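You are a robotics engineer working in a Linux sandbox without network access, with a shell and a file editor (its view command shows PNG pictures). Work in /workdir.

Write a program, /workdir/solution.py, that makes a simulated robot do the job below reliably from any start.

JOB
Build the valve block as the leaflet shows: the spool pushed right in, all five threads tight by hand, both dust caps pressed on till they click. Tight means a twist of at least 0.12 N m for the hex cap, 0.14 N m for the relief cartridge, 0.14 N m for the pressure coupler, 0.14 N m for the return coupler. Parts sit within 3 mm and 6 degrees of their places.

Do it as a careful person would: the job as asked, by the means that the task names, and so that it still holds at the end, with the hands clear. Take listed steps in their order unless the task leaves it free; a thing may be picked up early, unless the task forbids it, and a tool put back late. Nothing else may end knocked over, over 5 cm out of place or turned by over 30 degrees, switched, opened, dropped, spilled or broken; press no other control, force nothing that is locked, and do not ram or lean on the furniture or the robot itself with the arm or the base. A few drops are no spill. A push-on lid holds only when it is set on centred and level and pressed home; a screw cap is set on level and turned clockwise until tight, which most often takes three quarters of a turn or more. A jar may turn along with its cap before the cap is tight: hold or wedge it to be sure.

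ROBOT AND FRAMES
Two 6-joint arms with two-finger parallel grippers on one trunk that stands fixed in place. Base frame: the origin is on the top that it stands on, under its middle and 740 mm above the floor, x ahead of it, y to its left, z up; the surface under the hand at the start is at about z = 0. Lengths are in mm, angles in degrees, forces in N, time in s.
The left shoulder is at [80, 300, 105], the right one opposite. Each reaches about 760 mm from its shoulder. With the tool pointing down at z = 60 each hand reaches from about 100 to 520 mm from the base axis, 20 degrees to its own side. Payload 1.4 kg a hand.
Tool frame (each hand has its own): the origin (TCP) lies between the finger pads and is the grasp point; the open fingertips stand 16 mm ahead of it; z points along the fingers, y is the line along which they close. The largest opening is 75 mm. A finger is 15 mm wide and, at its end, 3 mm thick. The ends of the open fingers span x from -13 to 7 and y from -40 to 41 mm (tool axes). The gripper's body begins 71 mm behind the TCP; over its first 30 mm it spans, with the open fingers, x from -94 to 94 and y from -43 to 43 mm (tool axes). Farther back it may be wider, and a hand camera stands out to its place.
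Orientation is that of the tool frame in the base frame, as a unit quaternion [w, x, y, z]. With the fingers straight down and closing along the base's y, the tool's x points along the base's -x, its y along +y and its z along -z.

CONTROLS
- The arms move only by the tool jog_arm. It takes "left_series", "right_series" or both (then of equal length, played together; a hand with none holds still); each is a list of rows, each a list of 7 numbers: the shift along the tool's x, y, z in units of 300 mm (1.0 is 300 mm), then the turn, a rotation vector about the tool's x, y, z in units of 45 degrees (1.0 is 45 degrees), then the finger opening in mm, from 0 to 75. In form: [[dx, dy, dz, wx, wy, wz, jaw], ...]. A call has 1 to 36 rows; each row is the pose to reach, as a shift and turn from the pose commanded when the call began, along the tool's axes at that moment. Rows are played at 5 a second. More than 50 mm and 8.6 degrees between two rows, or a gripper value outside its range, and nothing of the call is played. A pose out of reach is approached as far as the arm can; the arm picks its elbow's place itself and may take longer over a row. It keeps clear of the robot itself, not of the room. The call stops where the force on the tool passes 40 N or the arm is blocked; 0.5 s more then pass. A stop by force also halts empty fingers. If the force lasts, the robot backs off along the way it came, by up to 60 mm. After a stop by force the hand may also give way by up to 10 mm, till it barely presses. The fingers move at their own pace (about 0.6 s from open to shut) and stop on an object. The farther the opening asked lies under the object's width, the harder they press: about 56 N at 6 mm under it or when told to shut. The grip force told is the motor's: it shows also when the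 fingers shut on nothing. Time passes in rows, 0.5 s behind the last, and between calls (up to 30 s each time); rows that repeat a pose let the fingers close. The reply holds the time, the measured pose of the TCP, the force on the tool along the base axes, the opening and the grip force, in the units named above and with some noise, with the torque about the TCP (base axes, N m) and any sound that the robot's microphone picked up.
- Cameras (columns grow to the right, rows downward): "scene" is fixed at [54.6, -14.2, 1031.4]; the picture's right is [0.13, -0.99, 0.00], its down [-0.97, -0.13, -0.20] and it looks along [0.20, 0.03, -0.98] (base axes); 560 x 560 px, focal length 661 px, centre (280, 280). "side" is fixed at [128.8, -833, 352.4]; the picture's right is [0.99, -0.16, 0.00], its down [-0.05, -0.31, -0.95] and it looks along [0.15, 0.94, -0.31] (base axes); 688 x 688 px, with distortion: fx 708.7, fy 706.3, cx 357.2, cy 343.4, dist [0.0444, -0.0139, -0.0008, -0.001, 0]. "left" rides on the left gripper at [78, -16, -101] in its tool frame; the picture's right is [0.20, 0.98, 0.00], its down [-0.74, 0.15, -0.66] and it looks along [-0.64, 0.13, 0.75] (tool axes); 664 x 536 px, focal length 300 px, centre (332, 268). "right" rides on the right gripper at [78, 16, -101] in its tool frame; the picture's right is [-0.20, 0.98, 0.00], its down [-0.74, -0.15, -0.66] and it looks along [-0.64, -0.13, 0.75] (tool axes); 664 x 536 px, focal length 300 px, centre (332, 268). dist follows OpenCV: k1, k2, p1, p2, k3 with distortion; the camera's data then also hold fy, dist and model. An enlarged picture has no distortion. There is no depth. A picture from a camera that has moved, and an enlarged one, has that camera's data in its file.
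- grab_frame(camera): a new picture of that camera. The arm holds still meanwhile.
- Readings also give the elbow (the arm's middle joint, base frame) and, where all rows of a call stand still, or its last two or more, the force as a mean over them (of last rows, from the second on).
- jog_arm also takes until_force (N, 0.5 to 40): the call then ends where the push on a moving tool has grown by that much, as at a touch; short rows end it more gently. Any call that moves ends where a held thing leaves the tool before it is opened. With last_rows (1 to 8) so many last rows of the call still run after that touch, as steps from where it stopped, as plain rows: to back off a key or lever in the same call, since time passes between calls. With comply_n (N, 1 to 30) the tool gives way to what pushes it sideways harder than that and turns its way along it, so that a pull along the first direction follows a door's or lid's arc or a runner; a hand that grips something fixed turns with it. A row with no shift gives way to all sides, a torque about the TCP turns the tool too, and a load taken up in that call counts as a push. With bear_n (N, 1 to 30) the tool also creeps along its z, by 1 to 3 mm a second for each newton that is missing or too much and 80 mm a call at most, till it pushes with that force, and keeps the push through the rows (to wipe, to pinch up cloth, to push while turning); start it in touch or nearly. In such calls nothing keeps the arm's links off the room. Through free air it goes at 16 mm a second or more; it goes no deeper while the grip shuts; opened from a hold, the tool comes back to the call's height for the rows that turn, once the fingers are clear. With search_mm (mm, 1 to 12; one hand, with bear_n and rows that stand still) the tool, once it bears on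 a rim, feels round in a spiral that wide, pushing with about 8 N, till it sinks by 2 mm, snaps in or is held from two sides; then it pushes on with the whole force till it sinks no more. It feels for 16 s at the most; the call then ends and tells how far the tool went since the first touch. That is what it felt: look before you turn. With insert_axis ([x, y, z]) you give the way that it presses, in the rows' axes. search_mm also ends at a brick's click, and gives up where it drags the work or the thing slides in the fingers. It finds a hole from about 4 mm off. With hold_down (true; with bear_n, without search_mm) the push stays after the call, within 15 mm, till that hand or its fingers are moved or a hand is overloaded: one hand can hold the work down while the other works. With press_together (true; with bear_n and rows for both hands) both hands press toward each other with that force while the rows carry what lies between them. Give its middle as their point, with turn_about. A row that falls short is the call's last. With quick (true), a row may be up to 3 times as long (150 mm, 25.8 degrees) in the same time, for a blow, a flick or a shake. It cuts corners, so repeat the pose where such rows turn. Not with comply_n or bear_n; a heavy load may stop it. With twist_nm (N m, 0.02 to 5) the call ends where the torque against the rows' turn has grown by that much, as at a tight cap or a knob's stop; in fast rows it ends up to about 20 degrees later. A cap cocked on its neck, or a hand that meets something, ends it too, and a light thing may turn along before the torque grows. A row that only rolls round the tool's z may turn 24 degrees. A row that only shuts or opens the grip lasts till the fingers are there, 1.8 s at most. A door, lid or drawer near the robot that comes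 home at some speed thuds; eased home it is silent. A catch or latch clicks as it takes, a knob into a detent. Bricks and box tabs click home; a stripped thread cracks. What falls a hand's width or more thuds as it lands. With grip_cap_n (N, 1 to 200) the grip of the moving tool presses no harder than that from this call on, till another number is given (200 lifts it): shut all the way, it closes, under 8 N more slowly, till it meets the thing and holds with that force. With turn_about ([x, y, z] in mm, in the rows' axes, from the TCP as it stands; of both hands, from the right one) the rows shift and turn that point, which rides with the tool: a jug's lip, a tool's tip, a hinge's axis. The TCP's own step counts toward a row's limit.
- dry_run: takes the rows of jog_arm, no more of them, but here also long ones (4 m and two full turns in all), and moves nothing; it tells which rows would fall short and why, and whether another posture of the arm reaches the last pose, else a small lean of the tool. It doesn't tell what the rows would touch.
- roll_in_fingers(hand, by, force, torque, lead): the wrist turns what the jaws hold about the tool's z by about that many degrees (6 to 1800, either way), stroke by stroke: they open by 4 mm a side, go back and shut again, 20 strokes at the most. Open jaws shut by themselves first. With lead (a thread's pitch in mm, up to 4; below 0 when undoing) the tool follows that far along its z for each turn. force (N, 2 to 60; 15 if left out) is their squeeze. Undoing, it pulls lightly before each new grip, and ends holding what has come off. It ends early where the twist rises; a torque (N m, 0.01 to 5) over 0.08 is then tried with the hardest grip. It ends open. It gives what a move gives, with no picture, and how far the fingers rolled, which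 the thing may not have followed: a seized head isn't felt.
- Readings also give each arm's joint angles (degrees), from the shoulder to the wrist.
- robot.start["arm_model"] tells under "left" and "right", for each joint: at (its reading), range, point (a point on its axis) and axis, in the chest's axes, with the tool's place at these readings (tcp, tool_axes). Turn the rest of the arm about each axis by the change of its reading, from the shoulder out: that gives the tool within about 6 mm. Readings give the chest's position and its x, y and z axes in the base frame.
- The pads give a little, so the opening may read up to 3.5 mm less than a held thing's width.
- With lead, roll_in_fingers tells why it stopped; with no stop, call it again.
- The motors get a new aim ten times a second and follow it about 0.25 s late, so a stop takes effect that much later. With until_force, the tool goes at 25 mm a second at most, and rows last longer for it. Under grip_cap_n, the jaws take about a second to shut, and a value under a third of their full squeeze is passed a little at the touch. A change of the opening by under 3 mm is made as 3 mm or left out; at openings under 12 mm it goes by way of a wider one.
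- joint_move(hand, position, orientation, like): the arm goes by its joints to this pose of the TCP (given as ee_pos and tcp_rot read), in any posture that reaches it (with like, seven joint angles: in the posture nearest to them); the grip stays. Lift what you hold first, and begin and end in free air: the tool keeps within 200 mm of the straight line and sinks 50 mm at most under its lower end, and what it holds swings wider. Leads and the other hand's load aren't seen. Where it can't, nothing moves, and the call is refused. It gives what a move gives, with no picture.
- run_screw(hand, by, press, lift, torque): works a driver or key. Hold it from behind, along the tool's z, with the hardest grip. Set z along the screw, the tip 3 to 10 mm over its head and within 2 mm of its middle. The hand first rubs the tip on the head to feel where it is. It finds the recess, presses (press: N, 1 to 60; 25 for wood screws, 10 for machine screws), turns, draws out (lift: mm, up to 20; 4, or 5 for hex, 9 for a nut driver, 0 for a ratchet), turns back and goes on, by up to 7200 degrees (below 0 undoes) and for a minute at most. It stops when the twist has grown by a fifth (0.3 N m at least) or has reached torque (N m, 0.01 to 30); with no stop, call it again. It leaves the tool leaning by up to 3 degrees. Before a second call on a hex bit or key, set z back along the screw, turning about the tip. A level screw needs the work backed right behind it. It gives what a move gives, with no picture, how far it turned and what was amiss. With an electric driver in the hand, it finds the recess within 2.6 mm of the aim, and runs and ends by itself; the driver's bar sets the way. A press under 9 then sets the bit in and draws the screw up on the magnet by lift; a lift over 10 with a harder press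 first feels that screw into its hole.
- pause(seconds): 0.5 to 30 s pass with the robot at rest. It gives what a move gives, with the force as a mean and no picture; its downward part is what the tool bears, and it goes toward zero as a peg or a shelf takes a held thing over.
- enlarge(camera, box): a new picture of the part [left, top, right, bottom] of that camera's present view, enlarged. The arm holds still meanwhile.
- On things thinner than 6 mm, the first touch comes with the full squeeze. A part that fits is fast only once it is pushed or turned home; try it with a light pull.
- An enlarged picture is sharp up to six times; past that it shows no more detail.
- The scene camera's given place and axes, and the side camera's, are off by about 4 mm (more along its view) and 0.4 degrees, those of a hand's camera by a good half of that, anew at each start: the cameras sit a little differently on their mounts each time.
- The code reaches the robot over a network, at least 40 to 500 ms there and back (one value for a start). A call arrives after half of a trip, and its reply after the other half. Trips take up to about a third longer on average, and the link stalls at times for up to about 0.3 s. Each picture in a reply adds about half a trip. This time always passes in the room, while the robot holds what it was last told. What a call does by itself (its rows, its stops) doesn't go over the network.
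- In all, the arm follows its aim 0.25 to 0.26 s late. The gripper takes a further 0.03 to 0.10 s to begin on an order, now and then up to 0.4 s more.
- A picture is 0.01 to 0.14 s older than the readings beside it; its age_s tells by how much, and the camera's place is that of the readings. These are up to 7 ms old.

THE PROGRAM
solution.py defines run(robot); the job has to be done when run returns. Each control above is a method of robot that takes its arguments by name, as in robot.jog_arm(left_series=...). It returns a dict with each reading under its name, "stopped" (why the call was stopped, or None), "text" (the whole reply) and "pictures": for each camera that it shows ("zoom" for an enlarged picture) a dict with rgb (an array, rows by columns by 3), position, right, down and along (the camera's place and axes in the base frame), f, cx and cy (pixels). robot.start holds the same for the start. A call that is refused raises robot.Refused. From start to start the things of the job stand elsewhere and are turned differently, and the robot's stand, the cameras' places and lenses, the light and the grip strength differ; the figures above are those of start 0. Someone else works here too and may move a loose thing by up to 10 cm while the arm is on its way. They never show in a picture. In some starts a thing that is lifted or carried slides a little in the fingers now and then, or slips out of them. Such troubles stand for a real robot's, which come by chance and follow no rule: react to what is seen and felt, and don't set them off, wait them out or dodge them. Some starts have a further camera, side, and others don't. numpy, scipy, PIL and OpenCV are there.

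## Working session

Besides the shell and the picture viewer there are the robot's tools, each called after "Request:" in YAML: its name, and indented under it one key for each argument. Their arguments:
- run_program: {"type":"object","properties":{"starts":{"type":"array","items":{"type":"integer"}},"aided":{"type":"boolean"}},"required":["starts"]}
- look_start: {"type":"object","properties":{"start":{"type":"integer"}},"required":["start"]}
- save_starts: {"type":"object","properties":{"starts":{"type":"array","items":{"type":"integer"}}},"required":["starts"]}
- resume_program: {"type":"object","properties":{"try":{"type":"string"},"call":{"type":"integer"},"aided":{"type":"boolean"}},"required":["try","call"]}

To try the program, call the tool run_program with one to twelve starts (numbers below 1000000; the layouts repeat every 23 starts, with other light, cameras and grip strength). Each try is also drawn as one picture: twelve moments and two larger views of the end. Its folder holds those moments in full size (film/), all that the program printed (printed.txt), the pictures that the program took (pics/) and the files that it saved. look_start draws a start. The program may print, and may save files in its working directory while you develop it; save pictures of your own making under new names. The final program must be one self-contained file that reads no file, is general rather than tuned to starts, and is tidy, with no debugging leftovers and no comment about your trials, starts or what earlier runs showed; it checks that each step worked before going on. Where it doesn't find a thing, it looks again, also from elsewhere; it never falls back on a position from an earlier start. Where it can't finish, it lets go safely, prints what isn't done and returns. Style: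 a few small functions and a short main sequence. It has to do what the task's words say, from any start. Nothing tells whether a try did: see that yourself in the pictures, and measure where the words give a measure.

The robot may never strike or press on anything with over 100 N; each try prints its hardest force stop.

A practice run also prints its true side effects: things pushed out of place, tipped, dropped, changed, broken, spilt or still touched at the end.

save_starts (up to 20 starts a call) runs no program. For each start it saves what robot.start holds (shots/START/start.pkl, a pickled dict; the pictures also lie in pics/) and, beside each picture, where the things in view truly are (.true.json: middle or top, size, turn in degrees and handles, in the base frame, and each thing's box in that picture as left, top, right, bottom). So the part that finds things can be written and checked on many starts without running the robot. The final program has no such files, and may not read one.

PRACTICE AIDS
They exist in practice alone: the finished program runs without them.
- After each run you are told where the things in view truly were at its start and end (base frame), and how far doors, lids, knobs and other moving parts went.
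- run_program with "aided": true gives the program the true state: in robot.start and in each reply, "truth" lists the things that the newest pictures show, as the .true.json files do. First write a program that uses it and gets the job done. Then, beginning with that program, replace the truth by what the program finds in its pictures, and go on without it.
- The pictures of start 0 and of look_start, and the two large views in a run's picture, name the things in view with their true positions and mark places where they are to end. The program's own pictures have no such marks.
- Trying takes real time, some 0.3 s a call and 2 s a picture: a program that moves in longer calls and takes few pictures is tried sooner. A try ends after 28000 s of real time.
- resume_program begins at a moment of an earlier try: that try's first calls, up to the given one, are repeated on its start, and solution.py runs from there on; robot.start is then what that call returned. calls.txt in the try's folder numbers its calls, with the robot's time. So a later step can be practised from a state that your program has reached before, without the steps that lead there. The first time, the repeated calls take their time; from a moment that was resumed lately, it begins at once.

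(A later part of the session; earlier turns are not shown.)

```bash
cd /workdir; cat src/d_arm.py src/e_shapes.py src/a_things.py
```

```text
# ---------------------------------------------------------------- one arm

# What a calibration finds: joint offsets, sag per N m, the foot's pose and the camera's seat.
ERROR_MEAN = np.r_[np.zeros(6), 0, 0.04, 0.08, 0.2, 0.6, 0, 0, 0, 0, 0, -0.4, 0, np.zeros(6)]
ERROR_SPREAD = np.r_[[2.5] * 6, 1e-3, 0.03, 0.08, 0.2, 0.5, 1e-3, 20, 20, 20, 0.6, 0.6, 1e-3, [2.5] * 3, [0.25] * 3]
PARKED = np.array([-45.0, -15, 68, 82, 0, 0])  # the right arm, folded up and turned outward


class Arm:
    """Moves one arm by its calibrated model, and keeps track of what it was last told."""

    def __init__(self, robot, name):
        self.robot, self.name = robot, name
        self.side = 1 if name == "right" else -1
        self.signs = np.array([self.side, 1, 1, 1, self.side, self.side])
        model = robot.start["arm_model"][name]
        self.foot = pose(model["point"][0] * (X + Y))
        self.limits = np.sort([self.angles(ends) for ends in np.transpose(model["range"])], 0)
        self.balls, self.parked = body_balls(self.side), PARKED * self.signs
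        self.prior = np.array([ERROR_MEAN, ERROR_SPREAD])
        self.errors, self.fix, self.sightings = ERROR_MEAN.copy(), np.eye(4), []
        self.refused = [np.full(6, np.inf)]  # postures that the robot wouldn't take
        self.part, self.hold, self.girth = None, None, 0  # what it holds, its pose in the tool's frame, and its width there
        self.opening, self.joints, self.clicked = 75.0, self.angles(model["at"]), False
        self.read(robot.start)
        self.mount = inv(self.read_pose(self.q)) @ Picture(robot.start["pictures"][name]).camera
        self.resync()

    def angles(self, readings):
        return (np.array(readings)[JOINTS] - [0, 0, 0, 0, 90, 0]) * self.signs

    def read_pose(self, q):
        return self.foot @ chain(q)[..., 6, :, :]

    def read(self, reply):
        """Takes in a reply; the TCP's place sharpens the coarser joint readings."""
        self.reply = reply
        q = self.angles(reply[self.name + "_joint angles"])
        frames = self.foot @ chain(q)
        moves = np.radians(leverage(frames, frames[6, :3, 3])[1])
        miss = reply[self.name + "_ee_pos"] - frames[6, :3, 3]
        self.q = q + moves @ np.linalg.solve(moves.T @ moves + 8 * np.eye(3), miss)
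        self.joints = np.clip(self.joints, self.q - BACKLASH, self.q + BACKLASH)
        self.width = reply[self.name + "_opening"]
        self.clicked |= any("heard" in line and "snap" in line for line in reply["text"].splitlines())

    def resync(self):
        """Tells the arm to stay where it is, so that its aim is known again."""
        self.aim, self.strained = np.clip(self.q, self.limits[0] + 1, self.limits[1] - 1), np.zeros(6)
        tool = self.read_pose(self.aim)
        x, y, z, w = Rotation.from_matrix(tool[:3, :3]).as_quat().tolist()
        with contextlib.suppress(self.robot.Refused):
            self.read(self.robot.joint_move(hand=self.name, position=tool[:3, 3].tolist(), orientation=[w, x, y, z],
                                            like=self.reply[self.name + "_joint angles"]))
            return #dbg
        log("!! resync refused", self.q) #dbg

    def frames(self, q, errors=None):
        """Where the links truly are at these readings."""
        errors = self.errors if errors is None else errors
        foot = self.foot @ pose(errors[12:15], errors[15:18])
        return foot @ chain(q + errors[:6] + errors[6:12] * own_weight(q))

    def ball_middles(self, frames):
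        links, middles, _ = self.balls
        return carry(frames[..., links, :, :], middles[:, None])[..., 0, :]

    def hand_gap(self, frames, opening, solids=()):
        """How far the boxes of the hand keep from the arm's first links, and from solids."""
        cages = spread_apart(FINGER_CAGE, opening), HAND_CAGE * (1, self.side, 1)
        hand = np.concatenate([carry(frames[:, 6], points) for points in cages], 1)
        own = [distance(carry(inv(frames[:, link]), hand), [solid(*box)]) for link, box in enumerate(TRUNK)]
        return np.min([distance(hand, solids), *own], (0, 2))

    def screens(self):
        """The fingers and the gripper's body, as they stand in the camera's way."""
        fingers = finger_outline(self.width + 1)
        bodies = fingers[fingers[:, 1] > 0], fingers[fingers[:, 1] < 0], BODY_CORNERS
        return [ConvexHull(carry(self.tool(), corners)).equations for corners in bodies]

    def seat(self, errors=None):
        """The camera's pose in the tool's frame."""
        errors = self.errors if errors is None else errors
        return pose(errors[18:21], errors[21:24]) @ self.mount

    def tool(self):
        return self.fix @ self.frames(self.joints)[6]

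    def is_out(self):
        return np.abs(self.q - self.parked).max() > 5

    def holds(self):
        """Whether the fingers stand as far apart as they do on its part."""
        return self.part is not None and -6 < self.width - self.girth < 6

    def load(self):
        """Points on the part that it holds, in the tool's frame."""
        return carry(self.hold, self.part.shape.hull[::3]) if self.part else np.zeros((0, 3))

    def solve(self, tools):
        """Readings at which the tool truly has these poses."""
        foot = self.fix @ self.foot @ pose(self.errors[12:15], self.errors[15:18])
        q = unchain(inv(foot) @ tools) - self.errors[:6]
        return q - self.errors[6:12] * own_weight(q)

    def learn(self, block, seen, info):
        """Refits the model to one more picture, in which the block at its known place seemed to be at seen."""
        top = pose(BLOCK * Z)
        doubt = inv(info + 1e-3 * np.eye(6)) + np.diag([0.35] * 3 + [0.12] * 3) ** 2
        self.sightings.append((self.joints, inv(seen @ top) @ self.tool() @ self.seat(), np.linalg.cholesky(inv(doubt)).T))
        q, cameras, weights = map(np.array, zip(*self.sightings))

        def misses(errors):
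            off = twist(cameras @ inv(self.frames(q, errors)[:, 6] @ self.seat(errors)) @ block @ top)
            off = (weights @ off[..., None]).ravel()
            return np.r_[off / (1 + (off / 3) ** 2) ** 0.25, (errors - self.prior[0]) / self.prior[1]]

        self.errors = least_squares(misses, self.errors, x_scale=self.prior[1], max_nfev=12).x
        self.fix = np.eye(4)

    def drift(self):
        """By how much the model is shifted against the base frame: the readings hold best where the arm began."""
        q = self.angles(self.robot.start[self.name + "_joint angles"])
        return (self.frames(q)[6] - self.read_pose(q))[:3, 3] * (X + Y)

    def leeway(self, q):
        """Degrees to the nearest joint stop, or to where the wrist comes over the arm's foot; negative out of reach."""
        outward = LINKS[1, 0] + carry(spin(Y, q[..., 1:4].cumsum(-1)), LINKS[2:5, None])[..., 0].sum((-1, -2))
        stops = np.minimum(q - self.limits[0], self.limits[1] - q).min(-1)
        return np.nan_to_num(np.minimum(stops, (outward - 55) / 4), nan=-99)

    def lag(self):
        """By how many degrees a joint trails its aim at most, the lead for a push left aside."""
        return (np.abs(self.aim - self.q) - np.abs(self.strained)).max()

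    def series(self, aims):
        """Joint aims as the robot takes them: rows of shifts and turns from the present aim."""
        shifts, turns = np.hsplit(twist(inv(self.read_pose(self.aim)) @ self.read_pose(aims)), 2)
        past_half = np.cumsum(norm(np.diff(turns, axis=0, prepend=0)) > 180) % 2
        rows = np.c_[shifts / 300, (turns - 360 * unit(turns) * past_half[:, None]) / 45]
        return {self.name + "_series": [[*row, self.opening] for row in rows.tolist()]}

    def may_follow(self, path):
        """Asks whether the robot would let the arm go through these postures; it may hold back the very first."""
        some = np.unique(np.linspace(len(path) - 1, 0, 36).astype(int))
        try:
            short = self.robot.dry_run(**self.series(np.array(path)[some])).get(f"{self.name} hand would fall short")
        except self.robot.Refused as refusal: #dbg
            log("!! dry run refused", len(path), refusal) #dbg
            return True #dbg
        except self.robot.Refused:
            return True
        if short: log("!! dry", self.name, path[-1], len(some), short[:150]) #dbg
        return not short or int(re.findall(r"\d+", short.split("(")[0])[-1]) < min(3, len(some))

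    def send(self, aims, **options):
        """Plays joint aims, one a row. Tells whether twist_nm ended them; any other stop is a setback."""
        ends = np.vstack([self.aim, aims])
        steps = twist(inv(self.read_pose(ends[:-1])) @ self.read_pose(ends[1:]))
        lengths = np.max([norm(steps[:, :3]) / 45, norm(steps[:, 3:]) / 8, np.abs(np.diff(ends, axis=0)).max(1) / 8], 0)
        aims = np.vstack([np.linspace(a, b, int(length) + 2)[1:] for a, b, length in zip(ends, aims, lengths)])
        for first in range(0, len(aims), 36):
            part = aims[first:first + 36]
            try:
                self.read(self.robot.jog_arm(**self.series(part), **options))
                self.aim, stop = part[-1], self.reply["stopped"]
                short = self.reply.get(f"{self.name} hand out of reach, approached as far as the arm can")
                if not stop and self.lag() > 2.5:
                    log("!! lag", self.aim, self.q, self.strained) #dbg
                    self.read(self.robot.pause(seconds=1))
            except self.robot.Refused as refusal:
                stop, short = str(refusal), None
                log("!! refused", stop, self.aim, self.q, ends[:3]) #dbg
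            if stop or "heard" in self.reply["text"]: log("    stop:", str(stop)[:150], [l for l in self.reply["text"].splitlines() if "heard" in l]) #dbg
            if short or not stop and self.lag() > 4: log("!! short", self.name, self.aim, self.q, short) #dbg
            if not stop and self.lag() > (1.5 if short else 8):
                stop = "it fell short"
                self.refused.append(self.aim)
            if stop or short:
                self.resync()
            if stop and "torque" in stop:
                return True
            if stop:
                raise Setback(f"the {self.name} arm was stopped: {stop}")
        return False

    def follow(self, path, push=np.zeros(3), **options):
        """Goes through these postures, aiming ahead of each joint by its friction.

        A push (N) at the TCP, or a load, takes a further lead, as the joints are springs."""
        if self.leeway(np.array(path)).min() < min(self.leeway(self.joints), 0) - 1:
            raise Setback(f"the {self.name} arm can't go that way")
        push = push + (self.part.shape.weight * Z if self.part else 0)
        aims, last, lead = [], self.joints, self.aim - self.strained - self.joints
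        for q in path:
            lead = np.clip(lead + 4 * (q - last), -FRICTION - BACKLASH, FRICTION + BACKLASH)
            aims.append(q + lead)
            last = q
        frames = self.frames(np.array(path))
        strained = leverage(frames, frames[:, 6, :3, 3])[1] @ push / 1000 / STIFFNESS
        share = np.minimum(np.arange(1, len(path) + 1) / min(len(path), 3), 1)[:, None]
        aims, self.strained = aims + share * strained + (1 - share) * self.strained, strained[-1]
        return self.send(aims, **options)

    def glide(self, tool, step):
        """Moves the tool in a straight line, by so many mm a row."""
        now = self.tool()
        way = twist(inv(now) @ tool)
        self.follow(self.solve(between(now, tool, int(max(norm(way[:3]) / step, norm(way[3:]) / 6)) + 1)))

    def rise(self, height=35.0):
        """Goes straight up, by that much or as far as it can."""
        path = self.solve(pose(np.arange(1, height // 5 + 1)[:, None] * 5 * Z) @ self.tool())
        self.follow([self.joints, *path[np.minimum.accumulate(self.leeway(path)) > 0]])

    def settle(self, tool, within, point=np.zeros(3), weights=1):
        """Creeps up on a pose till a point on the tool is that near to its place, or comes no nearer."""
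        goal, gaps = self.solve(tool), [np.inf] * 3
        for _ in range(8):
            now = carry(self.tool(), point[None])[0]
            way = carry(tool, point[None])[0] - now
            gaps.append(norm(way * weights))
            if gaps[-1] < within or np.ptp(gaps[-4:]) < 0.3 or np.isnan(goal).any():
                break
            moves = np.radians(leverage(self.frames(self.joints), now)[1])
            wrist = (goal - self.joints)[3:] * (np.abs(goal - self.joints)[3:] > 0.25)
            miss = np.r_[np.linalg.lstsq(moves[:3].T, way - wrist @ moves[3:], rcond=1e-2)[0], wrist]
            sign = np.sign(miss)
            lead = np.clip(sign * (self.aim - self.strained - self.q), 0.8 * FRICTION, 2 * FRICTION) + BACKLASH
            self.send([np.where(np.abs(miss) > 0.035, self.joints + self.strained + miss + sign * lead, self.aim)])
        log("    settle", np.array(gaps[3:])) #dbg

    def grip(self, opening, force=200):
        self.opening = float(np.clip(opening, 0, 75))
        self.send([self.aim], grip_cap_n=force)

    def let_go(self, opening):
        """Eases off, then opens the fingers."""
        self.follow([self.joints])
        self.part = None
        self.grip(opening)

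    def look(self, point=None, width=None):
        """A picture from the hand; with a point, so many mm about it, enlarged."""
        camera = self.tool() @ self.seat()
        if point is None:
            return Picture(self.robot.grab_frame(camera=self.name)["pictures"][self.name], camera, self.screens())
        whole = Picture(self.robot.start["pictures"][self.name], camera)
        reply = self.robot.enlarge(camera=self.name, box=whole.box(point, width))
        return Picture(reply["pictures"]["zoom"], camera, self.screens())


# ---------------------------------------------------------------- the parts' shapes

STEEL, BLACK, BRASS, YELLOW, RED, BLUE = range(6)
ROUND, HEX = 0, 1


class Shape:
    """A turned part, standing on its frame's origin as it does in the block."""

    def __init__(self, name, rests, waist, usual, *sections):
        """rests: the tilts at which it can lie. waist: how low the fingertips come on it. usual: how well it matches.

        Sections, from the foot up: length, radius (to the flats), finish, form, bevels below and above."""
        self.name, self.rests, self.waist, self.usual, rows, z = name, rests, waist, usual, [], 0
        for length, radius, finish, form, below, above in sections:
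            ends = (z + 1e-3, radius - below), (z + below + 2e-3, radius), (z + length - above - 1e-3, radius)
            rows += [(*end, finish, form) for end in ends + ((z + length, radius - above),)]
            z += length
        self.z, self.r, self.finish, self.form = np.array(rows).T
        self.length, self.widest = z, (self.r * (1 + 0.155 * self.form)).max()
        self.girth, self.flats = 2 * self.radius(waist + 5, 30), np.interp(waist + 5, self.z, self.form) > 0.5
        self.weight = 1.9e-4 * np.diff(self.z) @ self.r[1:] ** 2 if self.finish.max() < RED else 0
        self.hull = self.surface(self.z[:, None], np.arange(0, 360, 30)).reshape(-1, 3)
        self.hull = self.hull[ConvexHull(self.hull).vertices]

    def middle(self, place):
        return place[..., :3, 3] + place[..., :3, 2] * self.length / 2

    def radius(self, z, angle, flats=None):
        """Flats face the frame's y axis."""
        corner = 1 / np.cos(np.radians(angle % 60 - 30)) - 1
        return (np.interp(z, self.z, self.r, -1, -1) if flats is None else flats) * (1 + np.interp(z, self.z, self.form) * corner)

    def surface(self, z, angle, flats=None):
        r = self.radius(z, angle, flats)
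        return np.stack([r * np.cos(np.radians(angle)), r * np.sin(np.radians(angle)), z + 0 * r], -1)

    def span(self, tools, slack=0.0):
        """How wide it is between fingers at these poses in its frame, were they larger all round by slack."""
        skin = self.surface(np.linspace(0.3, self.length - 0.3, 25)[:, None], np.arange(0, 360, 15)).reshape(-1, 3)
        x, y, z = np.moveaxis(carry(inv(tools), skin), -1, 0)
        covered = (z < TIP + slack) & (x < 6.5 + slack) & (x > np.interp(z, *FINGER.T[:2]) - slack)
        return 2 * np.abs(y * covered).max(-1)

    def in_sight(self, points, eye):
        """Which of its points the part doesn't hide itself."""
        rays = points[:, None] + np.geomspace(0.7, 50, 22)[:, None] * unit(eye - points)[:, None]
        angles = np.degrees(np.arctan2(rays[..., 1], rays[..., 0]))
        return (norm(rays[..., :2]) > self.radius(rays[..., 2], angles) - 0.05).all(1)

    def edges(self, eye):
        """Points and tangents of the rims and outlines that show from there."""
        rims = self.z[np.r_[True, np.hypot(np.diff(self.z), np.diff(self.r)) > 0.3]][:, None]
        angles = np.arange(5, 360, 10)
        points = [self.surface(rims, angles)]
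        tangents = [self.surface(rims, angles + 5) - self.surface(rims, angles - 5)]
        z = np.arange(0.6, self.length, 0.8)
        z = z[np.abs(z[:, None] - self.z).min(1) > 0.25]
        hexagon = np.interp(z, self.z, self.form) > 0.5
        touch = np.arccos(np.minimum(self.radius(z[~hexagon], 30) / (norm(eye[:2]) + 1e-6), 1))[:, None] * [-1, 1]
        for heights, angles in (z[~hexagon], np.degrees(np.arctan2(eye[1], eye[0]) + touch)), (z[hexagon], np.arange(6) * 60):
            points.append(self.surface(heights[:, None], angles))
            tangents.append(8 * (self.surface(heights[:, None] + 0.1, angles) - points[-1]))
        points, tangents = (np.vstack([v.reshape(-1, 3) for v in lists]) for lists in (points, tangents))
        shown = self.in_sight(points, eye)
        return points[shown], tangents[shown]

    @functools.lru_cache(4000)
    def aspect(self, *sight):
        """How it looks from afar: edges and their tangents, its skin and the finishes there, and points just outside."""
        view = np.linalg.svd([sight])[2][::-1].T
        points, tangents = self.edges(250 * unit(np.array(sight)) + self.length / 2 * Z)
        apart = np.unique((points @ view[:, :2] / 1.2).round() @ (1000, 1), return_index=True)[1]
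        z, r = np.r_[0, self.z, self.length], np.r_[0, self.r, 0]
        way = np.r_[0, np.hypot(np.diff(z), np.diff(r)).cumsum()]
        z, r = (np.interp(np.arange(0.5, way[-1]), way, v)[:, None] for v in (z.clip(self.z[0]), r))
        skin = self.surface(z, np.arange(0, 360, 6), r).reshape(-1, 3)
        skin = skin[np.argsort(-skin @ sight)]
        cells = (skin @ view[:, :2] / 1.6).round().astype(int) + 80
        skin = skin[np.unique(cells @ (1000, 1), return_index=True)[1]]
        mask = np.zeros((160, 160), np.uint8)
        mask[tuple(cells.T)] = 1
        around = (np.argwhere(cv2.dilate(mask, None) > mask) - 80) * 1.6
        around = np.insert(around, 2, (skin @ view[:, 2]).mean(), 1) @ view.T
        return points[apart], tangents[apart], skin, self.finish[np.searchsorted(self.z, skin[:, 2] - 1e-4)].astype(int), around

    def resting(self, tilt, yaw):
        """Its pose on the plane z = 0, with its middle over the origin."""
        place = spin(Z, yaw) @ spin(X, tilt) @ pose(-self.length / 2 * Z)
        return pose(-carry(place, self.hull)[:, 2].min() * Z) @ place


POPPET = Shape("poppet", (0, 90, 180), 7, 0.44, (5.8, 7.55, STEEL, ROUND, 3.4, 0), (1, 7.55, BLACK, ROUND, 0, 0),
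               (6, 7.55, STEEL, ROUND, 0, 0), (1, 7.55, BLACK, ROUND, 0, 0), (4.2, 7.55, STEEL, ROUND, 0, 0.6))
SPRING = Shape("spring", (0, 90, 30), 6, 0.4, (0.01, 5, BRASS, ROUND, 0, 0), *[(3, 6.8, BRASS, ROUND, 0, 0)] * 5,
               (0.01, 5, BRASS, ROUND, 0, 0))
HEX_CAP = Shape("hex cap", (0, 64, 90, 180), 11, 0.6, (9, 7.4, BLACK, ROUND, 1, 0), (10, 11, BLACK, HEX, 1, 1))
CARTRIDGE = Shape("relief cartridge", (90,), 43, 0.52, (4, 8.4, STEEL, ROUND, 1, 0), (2.2, 8.9, BLACK, ROUND, 0, 0),
                  (5.8, 8.4, STEEL, ROUND, 0, 0), (8, 9.3, STEEL, ROUND, 0, 0), (14, 13, STEEL, HEX, 1, 0.7),
                  (14, 9, STEEL, ROUND, 0, 0), (10, 9.5, YELLOW, ROUND, 0, 1.5))
PRESSURE = Shape("pressure coupler", (90,), 31.5, 0.36, (10, 6.4, STEEL, ROUND, 1, 0), (12, 12, STEEL, HEX, 1, 1),
                 (7, 11, STEEL, ROUND, 0, 1), (6, 8, STEEL, ROUND, 0, 0), (2.5, 8, BLACK, ROUND, 0, 0),
                 (6.5, 8, STEEL, ROUND, 0, 1.5))
RETURN = Shape("return coupler", (90,), 40, 0.6, (10, 8.4, BRASS, ROUND, 1, 0), (12, 13.5, BRASS, HEX, 1.2, 0.6),
               (17, 12, BRASS, ROUND, 0, 0), (15, 14.4, BRASS, ROUND, 0.6, 0.6), (0.01, 9, BRASS, ROUND, 0, 0))
SPOOL = Shape("spool", (90,), 87, 0.5, (14, 7, STEEL, ROUND, 1, 0),
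              *[(6, 4.7, STEEL, ROUND, 0, 0), (12, 7, STEEL, ROUND, 0, 0)] * 2,
              (6, 4.7, STEEL, ROUND, 0, 0), (14, 7, STEEL, ROUND, 0, 0), (4, 10, STEEL, ROUND, 0, 0.5),
              (10, 5, STEEL, ROUND, 0, 0), (22, 12, BLACK, ROUND, 2, 2))
RED_CAP = Shape("red dust cap", (0, 90, 180), 7, 0.55, (0.01, 8.5, RED, ROUND, 0, 0), (18, 11.9, RED, ROUND, 0, 1))
BLUE_CAP = Shape("blue dust cap", (0, 61, 90, 180), 12, 0.44, (10, 7.5, BLUE, ROUND, 1, 0), (12, 12.9, BLUE, ROUND, 0, 1))
KIT = 2 * [POPPET, SPRING, HEX_CAP] + [CARTRIDGE, SPOOL, PRESSURE, RETURN, RED_CAP, BLUE_CAP]
SHAPES = KIT[3:] #dbg


class Part:
    """A part as it was last seen: how well it matched as a whole (score), and how well its edges were met."""

    def __init__(self, shape, place, score=1, met=1):
        self.shape, self.place, self.score, self.met = shape, place, score, met
        self.fitted, self.tries = False, 0

    def trust(self):
        """How surely it is there: about 1 if seen clearly, and less for each vain try to take it."""
        return self.met * np.sqrt(max(self.score, 0)) / self.shape.usual * 0.75 ** self.tries

    def middle(self):
        return self.shape.middle(self.place)

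    def screen(self):
        return ConvexHull(carry(self.place, self.shape.hull)).equations

    def solid(self):
        radius, length = self.shape.widest, self.shape.length
        return solid(self.place @ pose(length / 2 * Z), (2 * radius, 2 * radius, length), radius)

    def covers(self, other):
        """Whether, seen from above, the other's middle lies on it."""
        return distance(other.middle() * (X + Y) + self.middle() * Z, [self.solid()]) < 4

    def overlaps(self, other):
        return self.covers(other) or other.covers(self)


# ---------------------------------------------------------------- the block and its station

# The block's frame: on the bench under its middle, x toward the spool's bore, y toward the ports P and T.
BLOCK = np.array([150.0, 96.0, 60.0])
PORTS = {"CV1": (-52, -28, 8.8), "CV2": (-2, -28, 8.8), "RV": (50, -28, 10.8), "P": (-30, 29, 7.8), "T": (30, 29, 9.8)}
BORE = pose((75, 0, 38), Y * 90)  # the mouth of the spool's bore, z outward
RINGS = {"P": 15.75, "T": 17.75}  # radius of the red and of the blue ring
# The block, its nest, the racks and the spool's cradle: middle, size, and the level at which a part rests there.
FIXTURES = [((0, 0), BLOCK, 60), ((0, 0), (184, 130, 8), 8), ((0, 0), (166, 112, 19), 8), ((-195, 0), (106, 150, 18), 9),
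            ((-305, 25), (48, 48, 16), 16), ((247, 50), (176, 56, 18), 18), ((234, -50), (83, 36, 22), 11)]
STORES = [((0, 450), (1400, 220, 115), 0), ((-900, 100), (340, 900, 115), 0), ((900, 100), (340, 900, 115), 0)]  # cartons
LEAFLET, LEAN = np.array([420, 0, 292]), spin(X, -25)
```

```bash
cd /workdir; cat src/c_kinematics.py src/g_parts.py; cat tmp/y5.py; cat tmp/x18.py
```

```text
# ---------------------------------------------------------------- the arm's build

JOINTS = [0, 1, 3, 4, 5, 6]  # places of the six joints among the seven readings
AXES = np.array([Z, Y, Y, Y, X, Z])
LINKS = np.array([[0, 0, 0], [20, 0, 104.8], [0, 0, 264.1], [-60.2, 0, 244.9], [0, 0, 74], [0, 0, 0]])
TOOL = pose((44, 0, 166.25))
MASSES = [(1, 1.5, (0, 0, 132)), (2, 1.0, (-50, 0, 122)), (3, 0.5, (-30, 0, 50)), (5, 1.3, (0, 0, 55))]
FRICTION = np.array([0.25, 0.55, 0.5, 0.33, 0.33, 0.33])  # degrees by which a joint trails its aim
BACKLASH = np.array([0.17, 0, 0, 0, 0.07, 0.05])
STIFFNESS = np.array([1.4, 1.4, 1.4, 0.17, 0.17, 0.17])  # N m a degree
BODY_CORNERS = np.array(list(itertools.product((-100, 9), (-65, 65), (-200, -56))))
TIP = 16  # the fingertips' lead on the TCP
# Stations along a finger: z, its heel's x, its thickness.
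FINGER = np.array([(-88, -98, 27), (-55, -98, 22), (-42, -74, 19), (-30, -56, 15), (-18, -38, 11), (-8, -26, 8),
                   (0, -19, 6.5), (6, -14, 5), (12, -9, 4), (TIP, -6, 2)])
# The boxes by which the robot keeps clear of itself: the shut fingers, the rest of the right hand, the first two links.
FINGER_CAGE = np.vstack([cage((-23, -9, -22), (11, 9, 13)), cage((-83, -21, -90), (8, 21, -31))])
HAND_CAGE = np.vstack([cage((-98, -47, -90), (6, 47, -59)), cage((-72, -29, -188), (-17, 29, -92)),
                       cage((56, 7, -131), (98, 33, -102)), cage((-8, -4, -132), (70, 21, -110))])
TRUNK = [(pose((7, 0, 107)), (94, 54, 68)), (pose((0, 0, 140)), (80, 50, 320))]


def chain(q):
    """Frames of the six links and the tool, on the arm's foot, for joint angles (..., 6)."""
    steps = pose(LINKS, AXES * q[..., None])
    frames = list(itertools.accumulate(np.moveaxis(steps, -3, 0), np.matmul))
    return np.stack(frames + [frames[-1] @ TOOL], -3)


def unchain(tool):
    """Joint angles that put the tool at these poses; NaN where it is out of reach."""
    wrist = (tool @ inv(TOOL))[..., :3, 3]
    yaw = np.arctan2(wrist[..., 1], wrist[..., 0])
    r = spin(Z, -np.degrees(yaw)) @ tool
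    pitch = np.arctan2(r[..., 0, 2], r[..., 2, 2]) % (2 * np.pi)
    out = norm(wrist[..., :2]) - LINKS[1, 0] - LINKS[4, 2] * np.sin(pitch)
    up = wrist[..., 2] - LINKS[1, 2] - LINKS[4, 2] * np.cos(pitch)
    upper, fore = norm(LINKS[2:4])
    cosine = (out ** 2 + up ** 2 - upper ** 2 - fore ** 2) / (2 * upper * fore)
    bend = np.arccos(np.where(np.abs(cosine) < 0.995, cosine, np.nan))
    shoulder = np.arctan2(out, up) - np.arctan2(fore * np.sin(bend), upper + fore * np.cos(bend))
    elbow = bend - np.arctan2(LINKS[3, 0], LINKS[3, 2])
    sway, roll = -np.arcsin(np.clip(r[..., 1, 2], -1, 1)), np.arctan2(r[..., 1, 0], r[..., 1, 1])
    return np.degrees(np.stack([yaw, shoulder, elbow, pitch - shoulder - elbow, sway, roll], -1))


def leverage(frames, point):
    """Axes of the joints, and how far a point on the tool moves for a radian of each."""
    axes = (frames[..., :6, :3, :3] @ AXES[..., None])[..., 0]
    return axes, np.cross(axes, point[..., None, :] - frames[..., :6, :3, 3])


def own_weight(q):
    """Torque of the arm's weight on each joint, N m."""
    frames, torque = chain(q), 0
    for link, mass, middle in MASSES:
        moves = leverage(frames, carry(frames[..., link, :, :], np.array([middle]))[..., 0, :])[1]
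        torque = torque - 0.00981 * mass * moves[..., 2] * (np.arange(6) <= link)
    return torque


def spread_apart(points, opening):
    """Points on the shut fingers as they stand at one opening, or at each of several."""
    return points + np.multiply.outer(opening, np.sign(points) * Y / 2)


def finger_outline(opening):
    """Points on the surface of both fingers, in the tool's frame."""
    points = [(x, side * y, z) for z, heel, thick in FINGER for side in (-1, 1)
              for x, y in ((6.5, 0.01), (6.5, thick), (heel / 2 + 3, thick), (heel, 0.01), (heel, thick * 0.6))]
    return spread_apart(np.array(points), opening)


def body_balls(side):
    """Balls (link, middle, radius) that cover the arm from the elbow to the fingers; link 6 is the tool."""
    balls = [(6, (x, y, -73), 17) for x in (-88, -60, -30, -2) for y in (-33, -11, 11, 33)]
    balls += [(6, (-44, 0, z), 33) for z in (-105, -135, -165)]
    balls += [(6, (88, side * 18, -112), 18), (6, (50, side * 12, -118), 9), (6, (15, side * 7, -121), 9)]
    balls += [(3, (-70, 0, 72), 42), (3, (-40, 0, 72), 38), (3, (0, 0, 35), 38)]
    balls += [(2, (-60, 0, z), 38) for z in (245, 195, 145, 95, 45)] + [(2, (0, 0, 0), 42)]
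    return [np.array(column) for column in zip(*balls)]


def trunk_solids(frames):
    return [solid(frame @ place, size) for frame, (place, size) in zip(frames, TRUNK)]


# ---------------------------------------------------------------- seeing the parts

def grain(image):
    """The direction of an image's edges as doubled angles; faint edges count nearly as much as strong ones."""
    slope = cv2.Sobel(image, cv2.CV_32F, 1, 0) + 1j * cv2.Sobel(image, cv2.CV_32F, 0, 1)
    energy = (np.abs(slope) ** 2).sum(-1)
    field = (slope ** 2).sum(-1) / (energy + 12 * np.quantile(energy, 0.3) + 1e-6)
    return np.dstack([field.real, field.imag]).astype(np.float32)


def doubled(normals):
    return np.stack([normals[..., 0] ** 2 - normals[..., 1] ** 2, 2 * normals[..., 0] * normals[..., 1]], -1)


def outline(picture, shape, place):
    """Points and tangents, in its own frame, of a part's edges that show in a picture."""
    points, tangents = shape.edges((inv(place) @ picture.camera)[:3, 3])
    shown = picture.shows(picture.project(carry(place, points))) & ~picture.hides(carry(place, points))
    return points[shown], tangents[shown]


def agreement(picture, field, places, points, tangents):
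    """How well (0 to 1) a part's edges at these places run with a picture's grain."""
    turned = tangents @ np.swapaxes(places[..., :3, :3], -1, -2)
    pixels, across = crosswise(picture, carry(places, points), turned)
    return np.maximum((sample(field, pixels) * doubled(across)).sum(-1), 0) @ norm(tangents) / max(norm(tangents).sum(), 40)


def fit_part(picture, shape, guess, spread, axes=np.eye(4), wide=False):
    """Fits a part's pose to a picture. spread: how far its middle may be off, as a twist in these axes.

    A wide fit starts from the best of many guesses. Returns the pose, and how well its edges are met."""
    middle, prior = pose(shape.middle(guess), twist(axes)[3:]), np.array(spread, float) ** -2
    scale = picture.focal[0] / norm(middle[:3, 3] - picture.camera[:3, 3])
    image = blur(np.sqrt(picture.rgb), max(0.1 * scale, 0.8))
    field, steps = grain(image), np.linspace(-2, 2, 41)

    def refine(frame, inner):
        for reach in np.geomspace(1.5, 0.3, 6):
            place = frame @ inner
            points, tangents = outline(picture, shape, place)
            pixels, across = crosswise(picture, carry(place, points), tangents @ place[:3, :3].T)
            lines = pixels[:, None] + reach * scale * steps[:, None] * across[:, None]
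            change = norm(sample(image, lines + across[:, None]) - sample(image, lines - across[:, None]))
            crest = np.pad((change[:, 1:-1] >= change[:, 2:]) & (change[:, 1:-1] >= change[:, :-2]), ((0, 0), (1, 1)))
            merit = crest * change ** 2 / (change ** 2 + 0.3 ** 2) * np.exp(-steps ** 2 / 2)
            slopes, misses = pull(picture, frame, carry(inner, points), across) / scale, reach * steps[merit.argmax(1)]
            step = np.zeros(6)
            for _ in range(5):
                weights = merit.max(1) / ((reach / 3) ** 2 + (misses - slopes @ step) ** 2) / 15
                step = np.linalg.solve(slopes.T * weights @ slopes + np.diag(prior),
                                       slopes.T @ (weights * misses) - prior * twist(inv(middle) @ frame))
            frame = frame @ pose(step[:3], step[3:])
        met = agreement(picture, field, frame @ inner, *outline(picture, shape, frame @ inner))
        return met - 0.003 * prior @ twist(inv(middle) @ frame) ** 2, frame, inner

    fits = []
    for roll in (0, 20, 40) if wide and shape.form.any() else (0,):
        inner = inv(middle) @ guess @ spin(Z, roll)
        fits.append(refine(middle, inner))
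        if wide:
            tries = RANDOM.normal(0, spread, (2000, 6))
            frames = middle @ pose(tries[:, :3], tries[:, 3:])
            edges = (some[::2] for some in outline(picture, shape, middle @ inner))
            merits = agreement(picture, blur(field, 0.3 * scale), frames @ inner, *edges)
            fits += [refine(frame, inner) for frame in frames[np.argsort(-merits)[:2]]]
    if wide:
        _, frame, inner = max(fits, key=lambda fit: fit[0])
        fits += [refine(pose(shift * unit(frame[:3, 3] - picture.camera[:3, 3])) @ frame, inner) for shift in (-4, 4)]
    met, frame, inner = max(fits, key=lambda fit: fit[0])
    return frame @ inner, met


def tints(rgb, usual):
    """How well each pixel goes with each finish; usual is the bench's brightness."""
    red, green, blue = np.moveaxis(np.log(rgb + 10), -1, 0)
    redness, blueness = red - green, blue - green
    grey = np.exp(-(redness / 0.35) ** 2 - (blueness / 0.2) ** 2)
    shade = np.log(usual + 10) - green
    black = np.maximum(grey * np.minimum(1 + 3 * shade, 1), 2.5 * shade - 1.2 - 5 * np.maximum(blueness, 0))
    return np.dstack([grey, black, -5 * blueness - 0.75, -2.5 * blueness - 1, 3 * redness - 0.6, 5 * blueness - 0.5]).clip(0, 1)


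class Overhead(Picture):
    """The surroundings of a point as the same camera would see them looking straight down, cell mm a pixel.

    Its maps tell how well each pixel goes with each finish, and with edges in eight directions."""

    def __init__(self, picture, point, span, cell):
        eye, axis = picture.camera[:3, 3], np.arange(-span, span, cell / 2)
        smooth = blur(picture.rgb, max(0.3 * cell * picture.focal[0] / norm(eye - point), 0.7))
        rgb = sample(smooth, picture.project(point + axis[:, None] * X - axis[:, None, None] * Y))
        cx, cy = (span + (eye - point)[:2] * (1, -1)) / cell + 0.5
        super().__init__({"rgb": rgb[::2, ::2], "f": (eye - point)[2] / cell, "cx": cx, "cy": cy}, pose(eye, X * 180))
        edges = grain(np.sqrt(rgb)) @ doubled(spin(Z, np.arange(8) * 22.5)[:, :2, 0]).T
        maps = np.dstack([tints(rgb, np.median(picture.rgb[::8, ::8, 1])), np.maximum(edges, 0.35 * edges)])
        self.maps, self.cell = np.moveaxis(blur(maps.astype(np.float32), 0.8)[::2, ::2], -1, 0).copy(), cell

    def match(self, shape, place, reach=0):
        """The best match of a part within so many mm of a place, and where it lies; large parts count more."""
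        n, sight = int(reach / self.cell), unit((self.camera[:3, 3] - shape.middle(place)) @ place[:3, :3])
        points, tangents, skin, finishes, around = shape.aspect(*(sight * (6 if n else 500)).round())
        windows = np.lib.stride_tricks.sliding_window_view(self.maps, (2 * n + 1,) * 2, (1, 2))

        def gather(points, channels):
            cols, rows = (self.project(carry(place, points)) - n).round().astype(int).clip(0, windows.shape[1] - 1).T
            return windows[channels, rows, cols]

        runs = (self.project(carry(place, points + tangents)) - self.project(carry(place, points))) * self.cell
        channels = 6 + (np.arctan2(runs[:, 0], -runs[:, 1]) / np.pi * 8).round().astype(int) % 8
        lengths = np.maximum(norm(runs), 1.1).astype(np.float32)
        edges = np.tensordot(lengths, gather(points, channels), 1) / np.sqrt(150 * lengths.sum())
        rarity = 1 / (np.bincount(finishes)[finishes] + np.float32(15))
        inside = np.tensordot((rarity / rarity.sum()).astype(np.float32), gather(skin, finishes), 1)
        outside = gather(around, np.bincount(finishes).argmax()).mean(0)
        unusual = place[2, 2] < -0.9 or 0.8 < place[2, 2] < 0.93
        score = edges * inside * (1 - 0.8 * outside) * (0.8 if unusual else 1)
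        row, col = np.unravel_index(score.argmax(), score.shape)
        return score.max(), pose(((col - n) * self.cell, (n - row) * self.cell, 0)) @ place


def guess_parts(picture, point, shapes, reach, cell):
    """Ways in which a part of one of these shapes may rest near a point, the likeliest first."""
    plan, guesses = Overhead(picture, point + 10 * Z, reach + 60, cell), []
    for shape in shapes:
        rim = int((60 - shape.length / 2) / cell)
        if plan.maps[int(shape.finish.max()), rim:-rim, rim:-rim].max() > 0.4:
            for tilt in shape.rests:
                for yaw in np.arange(0, 360 if tilt % 180 else 60 if shape.flats else 1, min(10, 500 / shape.length) * cell):
                    guesses.append(Part(shape, *plan.match(shape, pose(point) @ shape.resting(tilt, yaw), reach)[::-1]))
    return sorted(guesses, key=lambda part: -part.score)


def recognise(picture, point, shapes):
    """The part that a close picture shows at a point of its support."""
    rivals, fine = [], Overhead(picture, point + 10 * Z, 75, 0.5)

    def refined(guess, wide):
        place, met = fit_part(picture, guess.shape, guess.place, (2, 2, 2, 4, 4, 6), wide=wide)
        return Part(guess.shape, place, fine.match(guess.shape, place)[0], met)

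    for part in guess_parts(picture, point, shapes, 16, 1):
        alike = [other.place[:3, 2] @ part.place[:3, 2] for other in rivals if other.shape is part.shape]
        if len(rivals) < 9 and len(alike) < 6 and max(alike, default=0) < 0.9:
            rivals.append(part)
    rivals = sorted((refined(part, False) for part in rivals), key=lambda part: -part.score)
    rivals += [refined(part, True) for part in rivals[:2] if part.score > 0.18 and rivals[0].trust() < 1]
    log("    rivals", [(p.shape.name[:4], int(np.degrees(np.arccos(p.place[2, 2]))), round(float(p.score), 2), round(float(p.trust()), 2)) for p in sorted(rivals, key=lambda p: -p.score)[:3]]) #dbg
    return max(rivals, key=lambda part: part.score, default=Part(POPPET, pose(point), 0))


from x18 import *
np.set_printoptions(precision=1,suppress=True,linewidth=200)
b=setup(21);L,R=b.arms
def terms(arm,q,op):
    q=np.array([q],float);F=arm.foot@chain(q)
    cages=spread_apart(FINGER_CAGE,op),HAND_CAGE*(1,arm.side,1)
    hand=np.concatenate([carry(F[:,6],p) for p in cages],1)
    out=[]
    for s in b.guarded+trunk_solids(b.other(arm).foot@chain(b.other(arm).parked))+trunk_solids(F[0]):
        d=distance(hand,[s])[0];out.append('%d'%d.min()+(str(carry(inv(F[0,6]),hand[0])[d.argmin()].round()) if d.min()<30 else ''))
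    return F[0,6,:3,3],F[0,6,:3,2]*10,F[0,6,:3,0]*10,out
for q in ([-134,3.3,138.4,64.1,-19.6,38.9],[-126.7,-12,143.4,60.3,-12.5,49.3]): print(terms(L,q,36))
p=[p for p in b.parts if p.shape is RED_CAP][0];print(p.place.round(2),p.truth)
for arm in b.arms:
    t,c=pick_costs(b,arm,p,p.place)
    for P,tt,cc in zip(PITCHES,t,c):
        if cc<1e4:print(arm.name,P,round(cc),arm.solve(tt),terms(arm,arm.solve(tt),32)[3])
    t0=time.time();t,c=any_grasp(b,arm,p);print('any',round(c),arm.solve(t),terms(arm,arm.solve(t),32),time.time()-t0)
from ld import *
import dev,core,time
core.log=lambda *a:None
def setup(s):
    r=dev.Fake(s);b=Bench(r);tr=r.start['truth'];tb=[t for t in tr if t['name']=='valve block'][0];b.block=pose(np.array(tb['centre'])*(X+Y),Z*tb['yaw'])
    t=dev.truth(r.start,'leaflet')[0];b.leaf=pose(np.array(t['centre'])*(X+Y),Z*t['yaw'])@pose(-96.5*Y);b.furnish(b.leaf,460);dev.add_parts(b,tr)
    if s+23<40:
        for t in dev.Fake(s+23).start['truth']:
            if dev.shape_of(t) and min(norm(p.middle()-t['centre']) for p in b.parts)>5: dev.add_parts(b,[t])
    return b
if __name__=='__main__':
  for s in range(23):
    b=setup(s);print(s,twist(b.block)[[0,1,5]],'leaf',twist(inv(b.block)@b.leaf)[[0,1,5]],[a.foot[:2,3] for a in b.arms][0],len(b.parts),'far',max(min(norm(p.middle()-a.foot[:3,3]) for a in b.arms) for p in b.parts).round(),'near',min(min(norm(p.middle()-a.foot[:3,3]) for a in b.arms) for p in b.parts).round())
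  print(b.arms[0].limits)
```

```bash
cd /workdir; cat exp2.py | head -80; cat build.py; cat src/z_dev.py; cat dev.py | head -80; ls runs | tail; ls runs/030* | head -30
```

```text
from exp import *
import copy
def store(p,tag,extra=None):
    N[0]+=1;q=copy.copy(p);q.rgb=cv2.imencode('.png',p.rgb.astype(np.uint8))[1];pickle.dump((q,tag,extra),open('s%03d.pkl'%N[0],'wb'))
def sight(b,eyes,points,without=()):
    feet=[solid(a.foot,(100,100,320),50) for a in b.arms]
    rays=points[...,None,:]+np.geomspace(12,300,16)[:,None]*unit(eyes-points)[...,None,:]
    return distance(rays,b.obstacles(without)+feet).min(-1)
def view2(b,a,point,near,far):
    q,s=b.viewpoints(a,point,near,far,2500)
    if not len(q): return False
    c=np.abs(q-a.q).max(1)*.5+150*s[:,2]+60*(sight(b,point-s*200,point,b.parts)<3)
    b.travel(a,q[c.argmin()]);return True
def collect(robot):
    b=setup(robot);things={}
    def note(r):
        for t in r['truth']: things[t['name'],tuple(np.round(t['centre'],-1))]=t
    note(robot.start)
    for a in b.arms: b.park(a)
    for a in b.arms: b.calibrate(a);b.park(a)
    cells=carry(b.block,np.array(list(itertools.product(range(-440,421,30),range(-250,261,30),[8.]))))
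    cells=cells[distance(cells,b.obstacles()[:3]+b.obstacles()[-1:])>0]
    for a in b.arms:
        todo=cells[(cells[:,1]*a.side<=0)]
        while len(todo):
            dens=(norm(todo[:,None]-todo)<100).sum(1);k=(dens-0.01*norm(todo-a.tool()[:3,3])).argmax();point=todo[k]
            if dens[k]<4: break
            keep=norm(todo-point)>50
            try:
                if view2(b,a,point,280,380):
                    p=a.look(point,280);r=robot.grab_frame(camera=a.name);note(r);eye=p.camera[:3,3]
                    seen=lambda c:p.shows(p.project(c),45)&~p.hides(c)&(unit(eye-c)[:,2]>.6)&(sight(b,eye,c)>0)
                    store(p,'tile',point);store(Picture(r['pictures'][a.name],p.camera,p.screens),'wide');keep&=~seen(todo);cells=cells[~seen(cells)]
                    log(a.name,point,unit(eye-point)[2].round(2),seen(todo).sum(),len(todo))
            except Setback as e: log(e)
            todo=todo[keep]
        b.park(a)
    pickle.dump((list(things.values()),b.block,b.leaflet),open('things.pkl','wb'))
def collect2(robot):
    b=setup(robot);things=list(robot.start['truth'])
    for a in b.arms: b.park(a)
    for a in b.arms: b.calibrate(a);b.park(a)
    odd=[dict(name='none',centre=carry(b.block,np.array([c]))[0]) for c in ((-195,-20,18),(-305,25,16),(-27,-28,60),(92,60,8),(200,50,18))]
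    for a in b.arms:
        for i,t in enumerate(things+odd):
            c=np.array(t['centre'],float)
            if c[1]*a.side>0 or not (shape_of(t) or t['name']=='none'): continue
            for near,far,off in ((170,240,0),(280,380,90))[:1+(t['name']!='none')]:
                try:
                    aim=c+off*carry(spin(Z,RANDOM.uniform(0,360)),X[None])[0]
                    if view2(b,a,aim,near,far): store(a.look(c,120 if shape_of(t) is SPOOL else 90),i,c);log(t['name'],unit(a.tool()[:3,3]-c)[2])
                    else: log(t['name'],'no view')
                except Setback as e: log(e)
        b.park(a)
    pickle.dump((things+odd,b.block,b.leaflet),open('things.pkl','wb'))
import sys,glob
parts=sorted(glob.glob('/workdir/src/*.py'))
dev=''.join(open(p).read() for p in parts)
open('/workdir/core.py','w').write(dev)
final=''.join(l for p in parts if 'z_dev' not in p for l in open(p) if not l.rstrip().endswith('#dbg'))
open('/workdir/final.py','w').write(final)
if len(sys.argv)>1: open('/workdir/solution.py','w').write(final if sys.argv[1]=='final' else dev)


# ---- development only
import time, pickle, copy, resource
np.set_printoptions(precision=1,suppress=True,linewidth=220)
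T0=time.time();N=[0];DEV={}
def log(*a):
    if time.time()-T0>7500 and 'over' not in DEV: DEV['over']=1;raise RuntimeError('time cap')
    with open('log.txt','a') as f: print('%.0f/%.0f'%(time.time()-T0,time.process_time()),*a,file=f)
def draw(p,shape=None,place=None,text='',points=None):
    im=(255*(p.rgb/255)**.75).astype(np.uint8)[:,:,::-1].copy()
    if shape is not None: points=carry(place,outline(p,shape,place)[0])
    if points is not None:
        for u in p.project(points).clip(-999,2000): cv2.circle(im,tuple((u*16).round().astype(int)),20,(255,0,255),-1,cv2.LINE_AA,4)
    cv2.putText(im,text,(5,im.shape[0]-10),0,.9,(0,255,255),2)
    return im
def snap(p,shape,place,text,points=None):
    N[0]+=1;cv2.imwrite('d%03d.jpg'%N[0],draw(p,shape,place,'%d %s'%(N[0],text),points));log('     #%d'%N[0],text)
    q=copy.copy(p);q.rgb=cv2.imencode('.jpg',p.rgb.astype(np.uint8),[1,97])[1];pickle.dump((q.__dict__,shape.name if shape else None,place,text,DEV['b'].block),open('d%03d.pkl'%N[0],'wb'))
def snap_block(p,seen,met):
    pts=carry(seen,block_edges((inv(seen)@p.camera)[:3,3])[0]);snap(p,None,seen,'block %.2f'%met,pts[~p.hides(pts)])
def snap_leaflet(pictures,bench):
    f=inv(bench.station[-1][0])@pose((0,-50,-150));t=np.linspace(0,1,40)[:,None]
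    pts=carry(f,np.vstack([(t*X-X/2)*LEAFLET,(t*X-X/2+Z)*LEAFLET,(t*Z-X/2)*LEAFLET,(t*Z+X/2)*LEAFLET]))
    for p in pictures: snap(p,None,f,'leaflet',pts)
def shape_of(t):
    n=t['name']
    if n=='dust cap': return RED_CAP if t['size'][2]<20 else BLUE_CAP
    return {'poppet':POPPET,'poppet spring':SPRING,'hex cap':HEX_CAP,'relief cartridge':CARTRIDGE,'pressure coupler':PRESSURE,'return coupler':RETURN,'control spool':SPOOL}.get(n)
def dev_start(bench):
    DEV['b']=bench;tr=[t for t in bench.robot.start.get('truth',[]) if t['name']=='valve block']
    if tr: DEV['block']=pose(np.array(tr[0]['centre'])*(X+Y),Z*tr[0]['yaw']);log('true block',twist(DEV['block']))
def truth_at(bench,arm,shape):
    if 'block' not in DEV: return ''
    r=bench.robot.grab_frame(camera=arm.name)
    return [(carry(inv(DEV['block']),np.array([t['centre']]))[0].round().astype(int).tolist(),t['tilt']) for t in r['truth'] if shape_of(t) is shape]
def dev_inventory(bench):
    tr=bench.robot.start.get('truth',[])
    for p in bench.parts:
        m=carry(inv(bench.block),p.middle()[None])[0];e=[m-carry(inv(DEV['block']),np.array([t['centre']]))[0] for t in tr if shape_of(t) is p.shape] if 'block' in DEV else []
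        log('  part',p.shape.name,round(p.score,2),round(p.trust(),2),m,round(offset(np.eye(4),p.place)[2]),min(e,key=norm) if e else '')
    log('memory',resource.getrusage(resource.RUSAGE_SELF).ru_maxrss//1024)
import sys,pickle,time
from core import *
np.set_printoptions(precision=2,suppress=True,linewidth=220)
T0=time.time()
def log(*a):
    with open('log.txt','a') as f: print('%6.1f'%(time.time()-T0),*a,file=f)
def truth(r,name): return [t for t in r['truth'] if t['name']==name]
def setup(robot):
    b=Bench(robot);t=truth(robot.start,'valve block')[0]
    b.block=pose(np.array(t['centre'])*(X+Y),Z*t['yaw'])
    t=truth(robot.start,'leaflet')[0];b.leaflet=pose(np.array(t['centre'])*(X+Y),Z*t['yaw'])@pose(-96.5*Y)
    return b
def shape_of(t):
    n=t['name']
    if n=='dust cap': return RED_CAP if t['size'][2]<20 else BLUE_CAP
    return {'poppet':POPPET,'poppet spring':SPRING,'hex cap':HEX_CAP,'relief cartridge':CARTRIDGE,'pressure coupler':PRESSURE,'return coupler':RETURN,'control spool':SPOOL}.get(n)
def truth_poses(t):
    s=shape_of(t)
    return [pose(t['centre'])@spin(Z,t['yaw'])@spin(X,k*t['tilt'])@pose(-s.length/2*Z) for k in ((1,-1) if t['tilt']>3 else (1,))]
def draw(p,shape=None,place=None,text='',path=None):
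    im=(255*(p.rgb/255)**.75).astype(np.uint8)[:,:,::-1].copy()
    if shape is not None:
        for u in outline(p,shape,place)[1]: cv2.circle(im,tuple((u*16).round().astype(int)),20,(255,0,255),-1,cv2.LINE_AA,4)
    cv2.putText(im,text,(5,im.shape[0]-10),0,.8,(0,255,255),2)
    if path: cv2.imwrite(path,im)
    return im
def sheet(ims,path,cols=4,w=480):
    ims=[cv2.resize(i,(w,int(w*536/664)),interpolation=cv2.INTER_AREA) for i in ims];ims+=[ims[0]*0]*(-len(ims)%cols)
    cv2.imwrite(path,np.vstack([np.hstack(ims[i:i+cols]) for i in range(0,len(ims),cols)]))
class Fake:
    class Refused(Exception): pass
    def __init__(s,n):
        s.start=pickle.load(open(f'/workdir/shots/{n}/start.pkl','rb'))
        import json,glob
        tr={}
        for f in sorted(glob.glob(f'/workdir/shots/{n}/pics/*.true.json')):
            for t in [v for v in json.load(open(f)).values() if isinstance(v,list)][0]: tr[(t['name'],tuple(t['centre']))]=t
        s.start['truth']=list(tr.values())
    def joint_move(s,**k): return s.start
def add_parts(b,things):
    for t in things:
        if shape_of(t): p=Part(shape_of(t),truth_poses(t)[0]);p.truth=t;b.parts.append(p)
def port(b,n): return b.block@pose((*PORTS[n][:2],60))
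def load_survey(run):
    import glob
    things,block,leaflet=pickle.load(open(f'/workdir/runs/{run}/things.pkl','rb'));pics=[]
    for f in sorted(glob.glob(f'/workdir/runs/{run}/s???.pkl')):
        p,tag,extra=pickle.load(open(f,'rb'));p.rgb=cv2.imdecode(p.rgb,1).astype(np.float32);pics.append((p,tag,extra))
    return things,block,leaflet,pics
030_start226
030_start227
030_start228
030_start229
030_start230
030_start231
030_start232
030_start233
030_start234
030_start235
runs/030_start224:
calls.txt
film
film.png
pics
printed.txt
solution.py

runs/030_start225:
calls.txt
film
film.png
pics
printed.txt
solution.py

runs/030_start226:
calls.txt
film
film.png
pics
printed.txt
solution.py

runs/030_start227:
calls.txt
film
film.png
pics
printed.txt
```

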